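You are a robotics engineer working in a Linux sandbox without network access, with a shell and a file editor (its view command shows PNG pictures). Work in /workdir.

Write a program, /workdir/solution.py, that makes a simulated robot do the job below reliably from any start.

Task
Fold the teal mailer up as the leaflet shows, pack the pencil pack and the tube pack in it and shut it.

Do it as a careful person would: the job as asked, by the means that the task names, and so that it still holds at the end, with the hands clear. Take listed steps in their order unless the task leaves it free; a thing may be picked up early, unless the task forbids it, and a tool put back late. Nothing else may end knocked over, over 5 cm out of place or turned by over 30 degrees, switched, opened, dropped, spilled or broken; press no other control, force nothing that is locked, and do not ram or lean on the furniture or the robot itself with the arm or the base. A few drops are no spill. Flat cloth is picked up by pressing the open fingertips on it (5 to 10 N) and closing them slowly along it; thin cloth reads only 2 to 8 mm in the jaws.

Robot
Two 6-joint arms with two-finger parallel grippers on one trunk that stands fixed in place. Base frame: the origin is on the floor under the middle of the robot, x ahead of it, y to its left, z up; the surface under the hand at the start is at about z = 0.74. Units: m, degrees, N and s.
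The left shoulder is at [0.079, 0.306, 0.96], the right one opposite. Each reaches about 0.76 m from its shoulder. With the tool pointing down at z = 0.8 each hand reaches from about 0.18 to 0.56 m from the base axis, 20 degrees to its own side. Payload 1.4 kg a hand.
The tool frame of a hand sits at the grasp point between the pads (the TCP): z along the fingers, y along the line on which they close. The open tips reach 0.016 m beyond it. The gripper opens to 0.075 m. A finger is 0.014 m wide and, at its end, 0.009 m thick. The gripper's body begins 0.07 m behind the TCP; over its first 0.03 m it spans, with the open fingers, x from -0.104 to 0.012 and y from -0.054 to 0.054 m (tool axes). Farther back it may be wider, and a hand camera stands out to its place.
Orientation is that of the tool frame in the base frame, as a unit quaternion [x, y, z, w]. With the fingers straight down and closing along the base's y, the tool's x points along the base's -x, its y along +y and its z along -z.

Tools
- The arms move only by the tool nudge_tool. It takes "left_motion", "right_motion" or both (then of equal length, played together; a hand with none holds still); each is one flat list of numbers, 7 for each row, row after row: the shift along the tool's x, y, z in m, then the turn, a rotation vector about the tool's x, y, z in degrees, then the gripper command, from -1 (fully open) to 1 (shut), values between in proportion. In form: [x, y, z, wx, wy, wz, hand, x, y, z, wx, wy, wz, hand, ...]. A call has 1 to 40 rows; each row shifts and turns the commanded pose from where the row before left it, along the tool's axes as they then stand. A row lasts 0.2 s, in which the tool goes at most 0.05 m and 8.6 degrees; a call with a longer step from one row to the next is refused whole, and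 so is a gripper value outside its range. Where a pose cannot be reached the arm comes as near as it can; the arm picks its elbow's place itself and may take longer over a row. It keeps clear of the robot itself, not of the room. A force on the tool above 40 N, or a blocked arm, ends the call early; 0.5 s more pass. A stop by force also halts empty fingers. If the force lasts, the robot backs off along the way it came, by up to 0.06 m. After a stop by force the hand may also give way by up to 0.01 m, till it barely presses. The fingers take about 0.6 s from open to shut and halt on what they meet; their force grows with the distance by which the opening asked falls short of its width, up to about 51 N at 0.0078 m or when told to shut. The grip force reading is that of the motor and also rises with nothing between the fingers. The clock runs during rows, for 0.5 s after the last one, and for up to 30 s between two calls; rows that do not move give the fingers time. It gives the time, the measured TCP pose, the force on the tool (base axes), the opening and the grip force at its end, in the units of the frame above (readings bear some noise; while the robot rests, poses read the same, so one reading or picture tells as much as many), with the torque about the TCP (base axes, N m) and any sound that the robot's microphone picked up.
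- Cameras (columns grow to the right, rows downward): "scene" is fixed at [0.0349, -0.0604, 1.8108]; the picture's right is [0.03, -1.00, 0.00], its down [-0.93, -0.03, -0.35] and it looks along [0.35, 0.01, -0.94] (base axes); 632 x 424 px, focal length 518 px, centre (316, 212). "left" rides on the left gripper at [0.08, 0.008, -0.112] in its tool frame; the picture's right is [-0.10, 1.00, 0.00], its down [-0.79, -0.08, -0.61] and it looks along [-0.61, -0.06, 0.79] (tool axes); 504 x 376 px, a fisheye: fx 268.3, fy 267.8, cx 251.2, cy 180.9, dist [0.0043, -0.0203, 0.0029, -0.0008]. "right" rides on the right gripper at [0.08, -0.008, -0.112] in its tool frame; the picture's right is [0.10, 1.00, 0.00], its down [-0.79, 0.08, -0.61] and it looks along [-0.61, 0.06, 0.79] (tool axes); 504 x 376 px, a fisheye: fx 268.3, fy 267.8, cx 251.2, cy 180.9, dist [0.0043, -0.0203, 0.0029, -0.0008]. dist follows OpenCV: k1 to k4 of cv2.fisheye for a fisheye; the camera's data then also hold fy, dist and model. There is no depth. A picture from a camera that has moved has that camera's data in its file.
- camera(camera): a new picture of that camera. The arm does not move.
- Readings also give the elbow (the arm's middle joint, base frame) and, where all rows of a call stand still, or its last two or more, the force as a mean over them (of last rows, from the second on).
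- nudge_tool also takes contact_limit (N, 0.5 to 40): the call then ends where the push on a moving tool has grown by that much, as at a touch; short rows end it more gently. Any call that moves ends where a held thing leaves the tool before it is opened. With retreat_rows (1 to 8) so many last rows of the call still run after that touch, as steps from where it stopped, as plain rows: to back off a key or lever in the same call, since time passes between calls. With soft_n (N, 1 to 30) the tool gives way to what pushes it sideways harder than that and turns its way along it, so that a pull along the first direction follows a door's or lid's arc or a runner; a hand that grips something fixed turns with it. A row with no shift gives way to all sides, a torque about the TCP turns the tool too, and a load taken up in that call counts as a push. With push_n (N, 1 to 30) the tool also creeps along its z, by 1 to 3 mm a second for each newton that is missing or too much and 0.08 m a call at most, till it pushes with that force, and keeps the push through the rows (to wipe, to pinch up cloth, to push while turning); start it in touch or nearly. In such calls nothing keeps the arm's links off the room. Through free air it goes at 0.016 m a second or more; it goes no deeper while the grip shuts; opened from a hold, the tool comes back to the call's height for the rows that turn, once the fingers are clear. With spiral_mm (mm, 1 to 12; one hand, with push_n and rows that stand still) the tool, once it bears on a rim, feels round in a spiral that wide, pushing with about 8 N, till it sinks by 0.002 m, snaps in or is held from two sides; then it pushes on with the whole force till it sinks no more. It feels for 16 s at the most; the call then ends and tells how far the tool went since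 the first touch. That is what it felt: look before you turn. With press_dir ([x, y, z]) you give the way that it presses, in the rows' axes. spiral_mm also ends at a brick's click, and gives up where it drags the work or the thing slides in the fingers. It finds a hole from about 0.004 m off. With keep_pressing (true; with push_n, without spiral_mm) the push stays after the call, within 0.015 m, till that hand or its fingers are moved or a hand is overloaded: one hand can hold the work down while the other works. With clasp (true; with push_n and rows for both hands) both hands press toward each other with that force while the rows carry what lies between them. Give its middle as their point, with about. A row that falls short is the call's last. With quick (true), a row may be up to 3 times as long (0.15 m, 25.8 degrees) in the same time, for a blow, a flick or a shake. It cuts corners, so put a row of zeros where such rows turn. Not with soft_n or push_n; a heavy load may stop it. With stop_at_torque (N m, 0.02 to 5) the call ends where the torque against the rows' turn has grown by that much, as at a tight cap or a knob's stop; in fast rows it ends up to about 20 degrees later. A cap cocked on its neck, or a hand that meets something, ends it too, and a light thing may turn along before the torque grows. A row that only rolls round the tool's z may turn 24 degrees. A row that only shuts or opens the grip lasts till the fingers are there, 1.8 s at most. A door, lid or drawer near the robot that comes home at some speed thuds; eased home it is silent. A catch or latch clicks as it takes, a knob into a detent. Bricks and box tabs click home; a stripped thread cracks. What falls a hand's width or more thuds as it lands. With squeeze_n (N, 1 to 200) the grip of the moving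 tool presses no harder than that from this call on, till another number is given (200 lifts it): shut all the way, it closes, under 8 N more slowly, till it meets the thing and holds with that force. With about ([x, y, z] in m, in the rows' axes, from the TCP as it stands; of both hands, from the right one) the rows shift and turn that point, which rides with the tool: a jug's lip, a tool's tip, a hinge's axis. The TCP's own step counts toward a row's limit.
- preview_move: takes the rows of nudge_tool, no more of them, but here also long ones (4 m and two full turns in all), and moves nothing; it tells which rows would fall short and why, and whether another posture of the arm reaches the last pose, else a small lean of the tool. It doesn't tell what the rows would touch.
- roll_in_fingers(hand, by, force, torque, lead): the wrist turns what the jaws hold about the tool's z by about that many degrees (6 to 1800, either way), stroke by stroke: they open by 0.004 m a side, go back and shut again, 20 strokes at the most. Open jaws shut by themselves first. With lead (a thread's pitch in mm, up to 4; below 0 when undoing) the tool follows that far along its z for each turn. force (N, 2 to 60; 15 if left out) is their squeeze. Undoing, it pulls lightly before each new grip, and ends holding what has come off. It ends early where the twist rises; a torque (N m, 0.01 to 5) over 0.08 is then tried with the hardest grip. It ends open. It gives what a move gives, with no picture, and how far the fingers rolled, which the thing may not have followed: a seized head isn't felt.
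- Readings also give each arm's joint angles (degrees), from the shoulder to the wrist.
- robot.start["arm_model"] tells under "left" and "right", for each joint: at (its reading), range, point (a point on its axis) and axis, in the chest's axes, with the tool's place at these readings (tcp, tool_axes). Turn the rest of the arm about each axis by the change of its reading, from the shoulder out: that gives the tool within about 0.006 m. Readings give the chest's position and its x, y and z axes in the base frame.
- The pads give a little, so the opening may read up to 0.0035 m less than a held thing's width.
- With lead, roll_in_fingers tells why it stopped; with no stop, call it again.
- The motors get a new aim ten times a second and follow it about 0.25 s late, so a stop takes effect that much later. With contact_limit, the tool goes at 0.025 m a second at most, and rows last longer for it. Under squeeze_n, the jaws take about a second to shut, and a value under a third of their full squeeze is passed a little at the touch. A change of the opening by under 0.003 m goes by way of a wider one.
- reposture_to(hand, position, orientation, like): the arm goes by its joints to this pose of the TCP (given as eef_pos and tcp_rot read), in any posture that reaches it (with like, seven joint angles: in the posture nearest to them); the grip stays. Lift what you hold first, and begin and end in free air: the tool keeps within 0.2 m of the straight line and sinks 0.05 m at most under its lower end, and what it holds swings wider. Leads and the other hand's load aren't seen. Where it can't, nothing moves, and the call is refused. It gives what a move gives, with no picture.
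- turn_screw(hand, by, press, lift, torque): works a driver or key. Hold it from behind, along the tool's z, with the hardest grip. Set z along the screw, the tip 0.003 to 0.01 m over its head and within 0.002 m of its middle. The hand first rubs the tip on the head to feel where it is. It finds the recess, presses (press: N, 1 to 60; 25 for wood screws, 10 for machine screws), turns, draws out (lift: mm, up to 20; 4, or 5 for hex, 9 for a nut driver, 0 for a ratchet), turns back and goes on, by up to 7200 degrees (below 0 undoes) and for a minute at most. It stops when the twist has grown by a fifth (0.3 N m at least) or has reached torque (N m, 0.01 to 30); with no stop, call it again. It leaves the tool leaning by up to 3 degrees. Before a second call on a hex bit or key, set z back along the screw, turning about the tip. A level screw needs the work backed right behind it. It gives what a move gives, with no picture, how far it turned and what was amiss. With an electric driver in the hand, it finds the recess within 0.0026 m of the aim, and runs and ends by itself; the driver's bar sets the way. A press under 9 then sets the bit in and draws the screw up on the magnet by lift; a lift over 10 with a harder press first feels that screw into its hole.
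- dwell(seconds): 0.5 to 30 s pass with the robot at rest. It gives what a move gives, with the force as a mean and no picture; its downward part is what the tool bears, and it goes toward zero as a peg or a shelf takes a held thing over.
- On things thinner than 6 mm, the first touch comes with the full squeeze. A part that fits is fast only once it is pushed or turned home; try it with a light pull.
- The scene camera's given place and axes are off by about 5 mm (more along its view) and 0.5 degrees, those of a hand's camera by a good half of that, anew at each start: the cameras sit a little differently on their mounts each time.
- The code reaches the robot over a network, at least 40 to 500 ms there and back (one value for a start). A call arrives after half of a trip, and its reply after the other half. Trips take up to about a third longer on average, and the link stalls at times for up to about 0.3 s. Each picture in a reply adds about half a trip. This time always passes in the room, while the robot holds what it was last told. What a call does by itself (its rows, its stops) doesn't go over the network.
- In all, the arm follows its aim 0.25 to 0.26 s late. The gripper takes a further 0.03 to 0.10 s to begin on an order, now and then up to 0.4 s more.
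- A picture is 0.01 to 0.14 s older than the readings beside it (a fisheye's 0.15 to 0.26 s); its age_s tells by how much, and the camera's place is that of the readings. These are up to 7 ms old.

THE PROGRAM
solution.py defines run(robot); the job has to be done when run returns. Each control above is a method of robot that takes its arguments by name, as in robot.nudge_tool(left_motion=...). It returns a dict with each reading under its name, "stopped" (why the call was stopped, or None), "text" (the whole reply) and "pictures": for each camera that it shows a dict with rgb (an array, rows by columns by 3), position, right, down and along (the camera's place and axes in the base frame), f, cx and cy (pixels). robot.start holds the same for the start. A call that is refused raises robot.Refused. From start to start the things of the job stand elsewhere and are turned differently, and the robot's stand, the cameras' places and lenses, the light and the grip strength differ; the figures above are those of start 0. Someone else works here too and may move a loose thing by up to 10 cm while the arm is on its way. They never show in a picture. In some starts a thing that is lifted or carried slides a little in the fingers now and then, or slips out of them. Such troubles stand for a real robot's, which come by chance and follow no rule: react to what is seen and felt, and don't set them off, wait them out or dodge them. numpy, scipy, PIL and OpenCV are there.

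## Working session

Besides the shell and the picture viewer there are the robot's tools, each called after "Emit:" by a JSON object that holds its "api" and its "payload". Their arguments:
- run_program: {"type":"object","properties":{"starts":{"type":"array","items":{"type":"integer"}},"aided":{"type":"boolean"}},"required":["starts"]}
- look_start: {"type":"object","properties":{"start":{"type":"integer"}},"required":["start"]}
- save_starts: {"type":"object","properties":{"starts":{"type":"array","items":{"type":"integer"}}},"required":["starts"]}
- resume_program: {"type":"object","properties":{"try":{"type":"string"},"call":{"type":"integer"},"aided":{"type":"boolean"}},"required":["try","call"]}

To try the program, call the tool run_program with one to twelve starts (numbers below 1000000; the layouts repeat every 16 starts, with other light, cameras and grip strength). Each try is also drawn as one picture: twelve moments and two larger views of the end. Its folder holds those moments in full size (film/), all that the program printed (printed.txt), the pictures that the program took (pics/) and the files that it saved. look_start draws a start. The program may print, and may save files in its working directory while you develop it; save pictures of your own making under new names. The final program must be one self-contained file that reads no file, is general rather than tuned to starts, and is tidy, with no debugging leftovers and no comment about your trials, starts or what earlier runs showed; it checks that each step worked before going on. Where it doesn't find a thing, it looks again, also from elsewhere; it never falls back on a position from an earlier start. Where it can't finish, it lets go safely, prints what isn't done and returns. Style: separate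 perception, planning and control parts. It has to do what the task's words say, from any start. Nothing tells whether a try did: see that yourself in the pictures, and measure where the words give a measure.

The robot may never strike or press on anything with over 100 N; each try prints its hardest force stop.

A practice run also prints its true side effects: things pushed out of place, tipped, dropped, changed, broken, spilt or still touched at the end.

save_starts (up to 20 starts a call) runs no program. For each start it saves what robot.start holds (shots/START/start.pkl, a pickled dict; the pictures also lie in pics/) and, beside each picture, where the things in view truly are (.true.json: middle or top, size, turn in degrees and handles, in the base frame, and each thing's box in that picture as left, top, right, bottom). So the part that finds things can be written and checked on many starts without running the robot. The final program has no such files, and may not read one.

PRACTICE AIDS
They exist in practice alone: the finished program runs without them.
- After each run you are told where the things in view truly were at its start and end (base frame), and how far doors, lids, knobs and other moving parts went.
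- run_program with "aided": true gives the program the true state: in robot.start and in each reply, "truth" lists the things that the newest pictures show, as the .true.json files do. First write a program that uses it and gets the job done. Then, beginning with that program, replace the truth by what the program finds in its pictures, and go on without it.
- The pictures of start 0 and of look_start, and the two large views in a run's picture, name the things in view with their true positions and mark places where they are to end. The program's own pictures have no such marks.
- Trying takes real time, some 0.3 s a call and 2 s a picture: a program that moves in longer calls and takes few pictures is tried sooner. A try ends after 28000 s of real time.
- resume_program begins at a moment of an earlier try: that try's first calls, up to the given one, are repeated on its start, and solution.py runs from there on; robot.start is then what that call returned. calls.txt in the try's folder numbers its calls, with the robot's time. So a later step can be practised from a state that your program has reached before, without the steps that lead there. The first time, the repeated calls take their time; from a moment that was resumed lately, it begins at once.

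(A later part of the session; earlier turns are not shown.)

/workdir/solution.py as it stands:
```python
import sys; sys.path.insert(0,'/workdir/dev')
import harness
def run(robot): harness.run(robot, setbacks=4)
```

```bash
cd /workdir; ls; wc -l src/*.py; cat dev/mk.sh; cat dev/build.py
```

```text
dev
old
pics
runs
shots
solution.py
src
start0
tmp
   264 src/a_geometry.py
   172 src/b1_finding.py
   173 src/b2_planning.py
   287 src/b3_strokes.py
   214 src/b4_plans.py
   431 src/b_perception.py
   213 src/c_control.py
   497 src/d_skills.py
   229 src/e_job.py
  2480 total
#!/bin/bash
# usage: mk.sh "until=2, setbacks=0"
cd /workdir; python dev/build.py
cat > solution.py <<E2
import sys; sys.path.insert(0,'/workdir/dev')
import harness
def run(robot): harness.run(robot, $1)
E2
cd dev; python -c "import harness"
import re,sys
parts=['a_geometry','b_perception','b1_finding','b2_planning','b3_strokes','b4_plans','c_control','d_skills','e_job']
out=''
for p in parts:
    t=re.sub(r'^from \w+ import \*\n','',open(f'/workdir/src/{p}.py').read(),flags=re.M).strip('\n')
    out+=t+'\n\n\n'
out=out.rstrip('\n')+'\n'
for f in sys.argv[1:] or ['/workdir/dev/program.py']: open(f,'w').write(out)
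print(len(out.splitlines()),'lines')
```

```bash
cd /workdir; cat src/e_job.py; cat src/b1_finding.py
```

```text
from d_skills import *
# ======================================================================================
# The job
# ======================================================================================


class Job:
    """The steps in their order. Each one looks at how things stand, so it can be begun again after a setback."""

    ATTEMPTS = 8

    def __init__(self, robot):
        self.rig = rig = Rig(robot)
        self.flaps, self.sides, self.packs, self.lid = Flaps(rig), Sides(rig), Packs(rig), Lid(rig)
        self.stations, self.standing, self.clicks, self.done = None, set(), 0, 0

    def steps(self):
        return [("find the things", self.find_things),
                ("stand the front wall", self.front_wall),
                ("stand the back wall", self.back_wall),
                ("fold the first side wall", lambda: self.side_wall(-self.stations.side)),
                ("fold the second side wall", lambda: self.side_wall(self.stations.side)),
                *((f"put the {pack.name} in", lambda pack=pack: self.put_in(pack)) for pack in PACKS),
                ("shut the lid", self.shut)]

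    def run(self):
        steps_ = self.steps()
        while self.done < len(steps_) and self.attempt(*steps_[self.done]):
            self.done += 1
        self.withdraw()
        if self.done < len(steps_):
            print("Not done: " + "; ".join(name for name, _ in steps_[self.done:]))

    def attempt(self, name, step):
        for attempt in range(self.ATTEMPTS):
            try:
                if attempt:
                    self.withdraw()
                    self.rig.belief.disturb(0.02, 8)
                    self.survey()
                step()
                return True
            except Exception as setback:
                print(f"Setback while trying to {name}: {setback}")
        return False

    def withdraw(self):
        """Let go of everything and bring both hands to their perches, as far as they can get there."""
        rig = self.rig
        for hand, arm in rig.arms.items():
            arm.way = Way(arm.pose, arm.way.opening)
            opening = min(arm.width + (0.05 if 6 * MM < arm.width < 30 * MM else 0.024), OPEN)
            for _ in range(2 * (arm.pose[2, 3] < TABLE + 0.21)):
                with contextlib.suppress(Setback):
                    rig.let_go(hand, opening, 0.07, 0.02)
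                    break
        for hand in HANDS * 2:
            with contextlib.suppress(Setback):
                rig.retire(hand)

    def survey(self):
        """Look at the mailer with the hands out of the way."""
        for spot in PERCHES:
            self.rig.retire(spot=spot)
            if any([self.rig.look(hand) for hand in HANDS]):
                return
        raise Setback("the mailer is not to be seen")

    def find_things(self):
        rig, belief = self.rig, self.rig.belief
        for spot in PERCHES:
            rig.retire(spot=spot)
            views = [rig.view(camera) for camera in ("scene", *HANDS)]
            found = sorted(((*locate_mailer(rig.sighting(view)), view) for view in views), key=lambda option: -option[1])
            if found[0][1] > 0.35:
                break
        belief.expect_place(found[0][0], 0.02, 5)
        rig.room.chart([rig.sighting(found[0][2])])
        views = [view for _, _, view in found if rig.learn(view)]
        need(views, "the mailer is not to be seen")
        rig.room.leaflet = np.zeros((0, 2))
        rig.room.chart([rig.sighting(view) for view in views])
        for pack in PACKS:
            self.find(pack, views)

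    def find(self, pack, views=()):
        """Where a pack lies: it is looked for where it was last, then from one perch after another."""
        rig, room = self.rig, self.rig.room
        if pack not in room.packs and pack in room.hints:
            self.packs.inspect(pack, room.hints.pop(pack))
        for spot in PERCHES:
            if pack in room.packs:
                break
            if not views:
                rig.retire(spot=spot)
                views = [rig.view(camera) for camera in ("scene", *HANDS)]
            P, quality = max((find_pack(rig.sighting(view), pack, room) for view in views), key=lambda option: option[1])
            if quality > pack.clear:
                room.packs[pack] = P
            elif quality > pack.faint:
                self.packs.inspect(pack, P)
            views = ()
        if pack not in room.packs:
            room.empty.pop(pack, None)
            raise Setback(f"the {pack.name} is not to be seen")
        return room.packs[pack]

    def park(self, pack, area):
        rig = self.rig

        def plan(P):
            places, points = parking_places(pack, P, area, rig.room), np.vstack([rig.belief.points(), rig.room.points(pack)])
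            return plan_transfer(pack, P, places, points, 0.07) or plan_transfer(pack, P, places, points, 0.07, True)

        self.packs.set_aside(pack, self.find(pack), plan)

    def clear_the_way(self, hop):
        """Set aside the packs that the mailer would run into."""
        area = working_area(self.rig.M, hop.path, self.stations, self.rig.room)
        for pack in PACKS:
            if distance_to(area, pack, self.find(pack)) < 0.02:
                self.park(pack, area)

    def bring(self, station, shift=0.035, degrees=9):
        """Carry the mailer to a station, with its front wall up far enough to be taken from above."""
        rig = self.rig
        for _ in range(6):
            if self.stations and rig.belief.angle("front") >= Handle.STANDING:
                distance, angle = apart(rig.M, getattr(self.stations, station))
                if distance < shift and angle < degrees:
                    return
            choices = [self.stations] if self.stations else [Stations(rig.room, side) for side in (1, -1)]
            goals = [getattr(stations, station) for stations in choices]
            hop, goal = Porter(rig.belief, rig.room).plan(rig.M, goals)
            self.stations = next(stations for stations, option in zip(choices, goals) if option is goal)
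            if station == "front":
                self.clear_the_way(hop)
            rig.retire(OTHER[(hop.pinch or hop.handle).hand])
            self.flaps.hop(hop)
        raise Setback("the mailer does not get to its working place")

    def front_wall(self):
        if self.rig.belief.angle("front") < 64:
            self.bring("front")
            self.rig.retire(HAND_AT[-self.stations.side])
            self.flaps.crease_front(self.stations)
            need(self.rig.look(HAND_AT[-self.stations.side]) or self.rig.look("scene"), "the mailer is not to be seen")
        need(self.rig.belief.angle("front") >= 64, "the front wall does not stay up")

    def back_wall(self):
        if self.rig.belief.angle("back") < 74:
            self.bring("back")
            self.flaps.crease_back(self.stations.side)
            self.survey()
        need(self.rig.belief.angle("back") >= 74, "the back wall does not stay up")

    def side_wall(self, side):
        """Turn the ears in, roll the side flap over them, and press it till it clicks home."""
        rig, sides, last = self.rig, self.sides, -side in self.standing
        if rig.belief.angle("outer" + TAG[side]) < 80:
            self.bring("sides", 0.06, 15)
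            rig.retire(HAND_AT[side])
            sides.hold_wall(-side) if last else sides.hold_front(-side, 58, 9, 25)
            sides.pin(-side, self.stations.sides, 10)
            if rig.belief.angle("outer" + TAG[side]) < 25:
                sides.turn_ears(side)
            if not last:
                sides.stand_back_wall(side)
            self.clicks = rig.clicks
            sides.roll_wall(side, last)
        for attempt in range(3):
            need(sides.stands(side), "the side wall has sprung open")
            if attempt and rig.clicks > self.clicks:
                break
            sides.press_ridge(side)
        self.standing.add(side)
        if not last and rig.arms[HAND_AT[-side]].way.opening < 10 * MM:
            rig.let_go(HAND_AT[-side])

    def put_in(self, pack):
        """Bring a pack to its berth, and again if it lies in the way of the lid's flaps."""
        rig, room = self.rig, self.rig.room
        for attempt in range(4):
            if pack not in room.packed and in_mailer(inverse(rig.M) @ self.find(pack)):
                room.packed[pack] = inverse(rig.M) @ room.packs.pop(pack)
            inside = pack in room.packed
            if inside and (berthed(pack, room.packed[pack]) or attempt > 1):
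                return
            P, opening = (rig.M @ room.packed[pack], pack.size[1] + 0.016) if inside else (room.packs[pack], 0.07)

            def plan(P):
                return plan_transfer(pack, P, [rig.M @ pose(pack.berth)], np.vstack([rig.belief.points(), room.leaflet_points()]), opening)

            if plan(P):
                room.packed.pop(pack, None)
                self.packs.stow(pack, P, plan, opening)
            elif inside:
                return
            else:
                self.park(pack, rig.belief.points()[:, :2])
        need(pack in room.packed, f"the {pack.name} cannot be brought into the mailer")

    def shut(self):
        rig, lid = self.rig, self.lid
        if rig.belief.angle("lid") < 65:
            rig.retire("right")
            self.sides.hold_front(-1, 38, 22, 20)
            self.sides.pin(-1, self.stations.lid, 8)
            lid.stand()
            rig.let_go("left")
            lid.turn_wing(LEFT_WING)
            rig.let_go("right", 0.024, 0.11)
            lid.turn_wing(RIGHT_WING)
            lid.leave_wing(RIGHT_WING)
            lid.lower()
        for _ in range(5):
            if not lid.is_shut():
                need(rig.belief.angle("lid") >= 65, "the lid has sprung open")
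                rig.go("right", lid_top(rig.M, -32, 115))
                lid.press_down(rig.M)
            elif lid.squared:
                return
            else:
                lid.square()
        raise Setback("the lid does not stay shut")


def run(robot):
    Job(robot).run()
from b_perception import *


class Chart:
    """A picture redrawn as a plan of the things at one height."""

    def __init__(self, sighting, height, step, middle=(0.47, 0.0), half=(0.39, 0.7)):
        self.picture, self.camera = sighting.picture, sighting.camera(sighting.belief.x)
        self.height, self.step, self.origin = height, step, np.subtract(middle, half)
        xs, ys = (np.arange(0, 2 * h, step) + o for h, o in zip(half, self.origin))
        self.points = np.stack([*np.meshgrid(xs, ys, indexing="ij"), np.full((len(xs), len(ys)), height)], -1)
        self.pixels = self.picture.project(self.camera, self.points).astype(np.float32)
        self.seen = self.draw(sighting.free & sighting.table) > 0.99

    def draw(self, channel):
        return cv2.remap(channel.astype(np.float32), self.pixels, None, cv2.INTER_LINEAR)

    def cells(self, points):
        """The columns and rows that these points cover."""
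        eye = self.camera[:3, 3]
        cast_down = eye + (points - eye) * (eye[2] - self.height) / np.maximum(eye[2] - points[..., 2:], 0.02)
        return ((cast_down[..., :2] - self.origin) / self.step)[..., ::-1]

    def mailer(self, M, angles):
        return [self.cells(apply(T, panel.outline)) for T, panel in zip(panel_poses(M, angles), PANELS)]


def locate_mailer(sighting):
    """Where a mailer with the believed creases best covers the teal of a picture, and the share that it covers."""
    chart, angles = Chart(sighting, TABLE, 5 * MM), sighting.belief.x[Belief.ANGLES]
    votes = (np.where(chart.draw(sighting.picture.teal) > TEAL, 1, -1) * chart.seen).astype(np.float32)
    size = 2 * int(0.3 / chart.step) + 1
    near = cv2.boxFilter(np.maximum(votes, 0), -1, (size // 3, size // 3), borderType=cv2.BORDER_CONSTANT)
    spot, yaws = chart.points[np.unravel_index(near.argmax(), near.shape)], range(-180, 180, 6)
    for _ in range(2):
        results = []
        for yaw in yaws:
            shape = fill((size, size), [cells - chart.cells(spot) + size // 2 for cells in chart.mailer(table_pose(*spot[:2], yaw), angles)])
            score = cv2.filter2D(votes, -1, shape.astype(np.float32), borderType=cv2.BORDER_CONSTANT)
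            results.append((score.max(), yaw, score.argmax(), shape.sum()))
        best = max(results)
        spot = chart.points.reshape(-1, 3)[best[2]]
        yaws = {result[1] + d for result in sorted(results)[-8:] for d in (-2, 0, 2)}
    return table_pose(*spot[:2], best[1]), best[0] / (best[3] + 1)


def track(belief, view, room, random):
    """The best fit to a view: near the belief, else farther from it, else wherever the teal is."""
    fit = Sighting(belief, view, room).fit(random)
    if fit.amiss or not fit.good:
        loose = copy.deepcopy(belief)
        for name in fit.amiss[:4]:
            loose.expect_angle(name, belief.angle(name), 20)
        if fit.agreement < 0.93 or fit.share < 0.6:
            loose.disturb(0.02, 8)
        fit = max(fit, Sighting(loose, view, room).fit(random), key=lambda f: f.merit + 6 * (f is fit))
        if fit.agreement < 0.85 or not fit.sound:
            loose = copy.deepcopy(belief)
            loose.expect_place(locate_mailer(fit.sighting)[0], 0.015, 6)
            fit = max(fit, Sighting(loose, view, room).fit(random), key=lambda f: f.merit + 15 * (f is fit))
    return fit


def find_leaflet(sighting):
    """Points on the leaflet's lowest drawings: the teal that is not the mailer's."""
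    chart, belief = Chart(sighting, TABLE + 0.015, 4 * MM, (0.65, 0), (0.3, 0.7)), sighting.belief
    mailer = fill(chart.seen.shape, chart.mailer(belief.place(), belief.x[Belief.ANGLES]))
    rest = (chart.draw(sighting.picture.teal) > 0.22) & chart.seen & (cv2.dilate(mailer, np.ones((9, 9))) == 0)
    rest = cv2.morphologyEx(rest.astype(np.uint8), cv2.MORPH_OPEN, np.ones((4, 4)))
    count, labels = cv2.connectedComponents(cv2.dilate(rest, np.ones((25, 25))))
    if rest.sum() < 100:
        return np.zeros((0, 2))
    drawings = chart.points[(labels == 1 + np.bincount(labels[rest > 0])[1:].argmax()) & (rest > 0), :2]
    return drawings[drawings[:, 0] < drawings[:, 0].min() + 0.08]


def find_table_edge(sighting):
    """How far ahead the table begins: the farthest long straight border before the robot."""
    chart = Chart(sighting, TABLE, 4 * MM, (0.23, 0), (0.15, 0.6))
    colour = np.log(chart.draw(sighting.picture.rgb) + 12)
    usable = chart.seen & (cv2.dilate(chart.draw(sighting.picture.teal), np.ones((3, 3))) < 0.2)
    change = abs(colour[4:] - colour[:-4]).max(2)
    for row in reversed(range(len(change))):
        both = usable[row] & usable[row + 4]
        if both.sum() > 30 and np.median(change[row, both]) > 0.12:
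            return float(chart.points[row, 0, 0])
    return float(chart.points[0, 0, 0])


class Pack:
    """A thing to be packed: its size, how its top looks, from what clearness on it may be or is there, and its place in the box."""

    def __init__(self, name, size, likeness, contrast, faint, clear, berth):
        self.name, self.size, self.likeness, self.contrast = name, np.array(size) * MM, likeness, contrast
        self.faint, self.clear, self.berth = faint, clear, np.array(berth) * MM

    def points(self, P):
        return apply(P, np.array([[u, v, 1] for u in np.linspace(-0.5, 0.5, 7) for v in (-0.5, 0, 0.5)]) * self.size)


PACKS = [Pack("pencil pack", (100, 40, 17), lambda c: (c[..., 0] - c[..., 2]) / (c.mean(-1) + 60), 0.3, 0.16, 0.6, (3, 4, 3)),
         Pack("tube pack", (72, 38, 17), lambda c: np.log(c.min(-1) + 60), 0.08, 0.5, 0.84, (8, 4, 20))]


def pack_peaks(chart, pack, yaws):
    """For each yaw, the place on the chart where the four sides of a pack are clearest, and how clear they are."""
    look = pack.likeness(chart.draw(chart.picture.rgb)).astype(np.float32)
    ground = chart.seen & ((chart.draw(chart.picture.teal) < TEAL) | (chart.height > TABLE + pack.size[2] + CARD / 2))
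    if ground.any():
        stride = round(0.014 / chart.step)
        level = median_filter(np.where(ground, look, np.median(look[ground]))[::stride, ::stride], 11)
        look = np.maximum(look, cv2.resize(level, look.shape[::-1]) - pack.contrast / 4)
    layers = np.dstack([look, chart.seen.astype(np.float32)])
    span = np.arange(-int(0.062 / chart.step), int(0.062 / chart.step) + 1) * chart.step
    size = int(np.hypot(*look.shape))
    for yaw in yaws:
        spin = np.array([[cosd(yaw), sind(yaw)], [-sind(yaw), cosd(yaw)]])
        to_chart = np.column_stack([spin, np.array(look.shape[::-1]) / 2 - spin @ [size // 2, size // 2]])
        turned = cv2.warpAffine(layers, to_chart, (size, size), flags=cv2.INTER_LINEAR | cv2.WARP_INVERSE_MAP)
        sides = []
        for axis, sense in ((0, 1), (0, -1), (1, 1), (1, -1)):
            out = sense * span - pack.size[axis] / 2
            across = -out * np.exp(-0.5 * (out / (1.4 * min(chart.step, 2.5 * MM))) ** 2)
            across, along = across / across.clip(0).sum(), abs(span) < pack.size[1 - axis] / 2 - 2 * MM
            fall, seen = (cv2.sepFilter2D(turned[..., k], -1, *(along / along.sum(), kernel)[::1 - 2 * axis])
                          for k, kernel in enumerate((across, abs(across))))
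            sides.append(np.tanh(fall / pack.contrast) * (seen > 0.95 * abs(across).sum()))
        values = np.mean(sides, 0) * 0.6 + np.min(sides, 0) * 0.4
        cell = to_chart @ [*np.unravel_index(values.argmax(), values.shape)[::-1], 1]
        yield float(values.max()), yaw, chart.origin + cell[::-1] * chart.step


def find_pack(sighting, pack, room, base=TABLE, near=None, radius=0.16):
    """The pose of a pack lying at the height base, from the four sides of its top, and how clear they are."""
    top = base + pack.size[2]
    chart = Chart(sighting, top, 3.5 * MM, *(((0.46, 0), (0.32, 0.62)) if near is None else (near[:2], (radius, radius))))
    chart.seen &= chart.points[..., 0] > room.edge - 0.015
    for spot in room.empty.get(pack, []) * (near is None):
        chart.seen &= np.linalg.norm(chart.points[..., :2] - spot[:2], axis=2) > 0.03
    _, yaw, middle = max(pack_peaks(chart, pack, range(0, 180, 9)), key=lambda peak: peak[0])
    peaks = list(pack_peaks(Chart(sighting, top, 1.5 * MM, middle, (0.07, 0.07)), pack, np.arange(yaw - 9, yaw + 10, 1.5)))
    quality = max(peak[0] for peak in peaks)
    weights = [max(peak[0] - 0.95 * quality, 0) + 1e-12 for peak in peaks]
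    yaw, middle = (np.average([peak[k] for peak in peaks], 0, weights) for k in (1, 2))
    return pose([*middle, base], turn(UP, yaw)), quality


class Room:
    """What stands around the mailer: the table's near edge, the leaflet's footprint, and the packs outside and in it."""

    def __init__(self):
        self.edge, self.foot, self.leaflet = 0.0, 0.9, np.zeros((0, 2))
        self.packs, self.packed, self.hints, self.empty = {}, {}, {}, {}

    def chart(self, sightings):
        self.edge = max(find_table_edge(sighting) for sighting in sightings)
        drawings = np.vstack([find_leaflet(sighting) for sighting in sightings])
        if len(drawings):
            self.foot, left, right = drawings[:, 0].min() - 0.025, drawings[:, 1].max() + 0.04, drawings[:, 1].min() - 0.04
            self.leaflet = np.array([[x, y] for x in (self.foot, self.foot + 0.2) for y in (left, right)])

    def leaflet_points(self):
        ys = np.arange(self.leaflet[1, 1], self.leaflet[0, 1] + 0.02, 0.02) if len(self.leaflet) else []
        return np.reshape([[self.foot + 0.8 * up, y, TABLE + up] for up in np.arange(0, 0.25, 0.02) for y in ys], (-1, 3))

    def solids(self, M):
        """The corners of each pack, loose or in the mailer at M."""
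        corners = np.array(list(itertools.product((-0.5, 0.5), (-0.5, 0.5), (0, 1))))
        return [apply(P, corners * pack.size) for pack, P in [*self.packs.items(), *((pack, M @ P) for pack, P in self.packed.items())]]

    def points(self, but=None):
        return np.vstack([self.leaflet_points()] + [pack.points(P) for pack, P in self.packs.items() if pack is not but])
```

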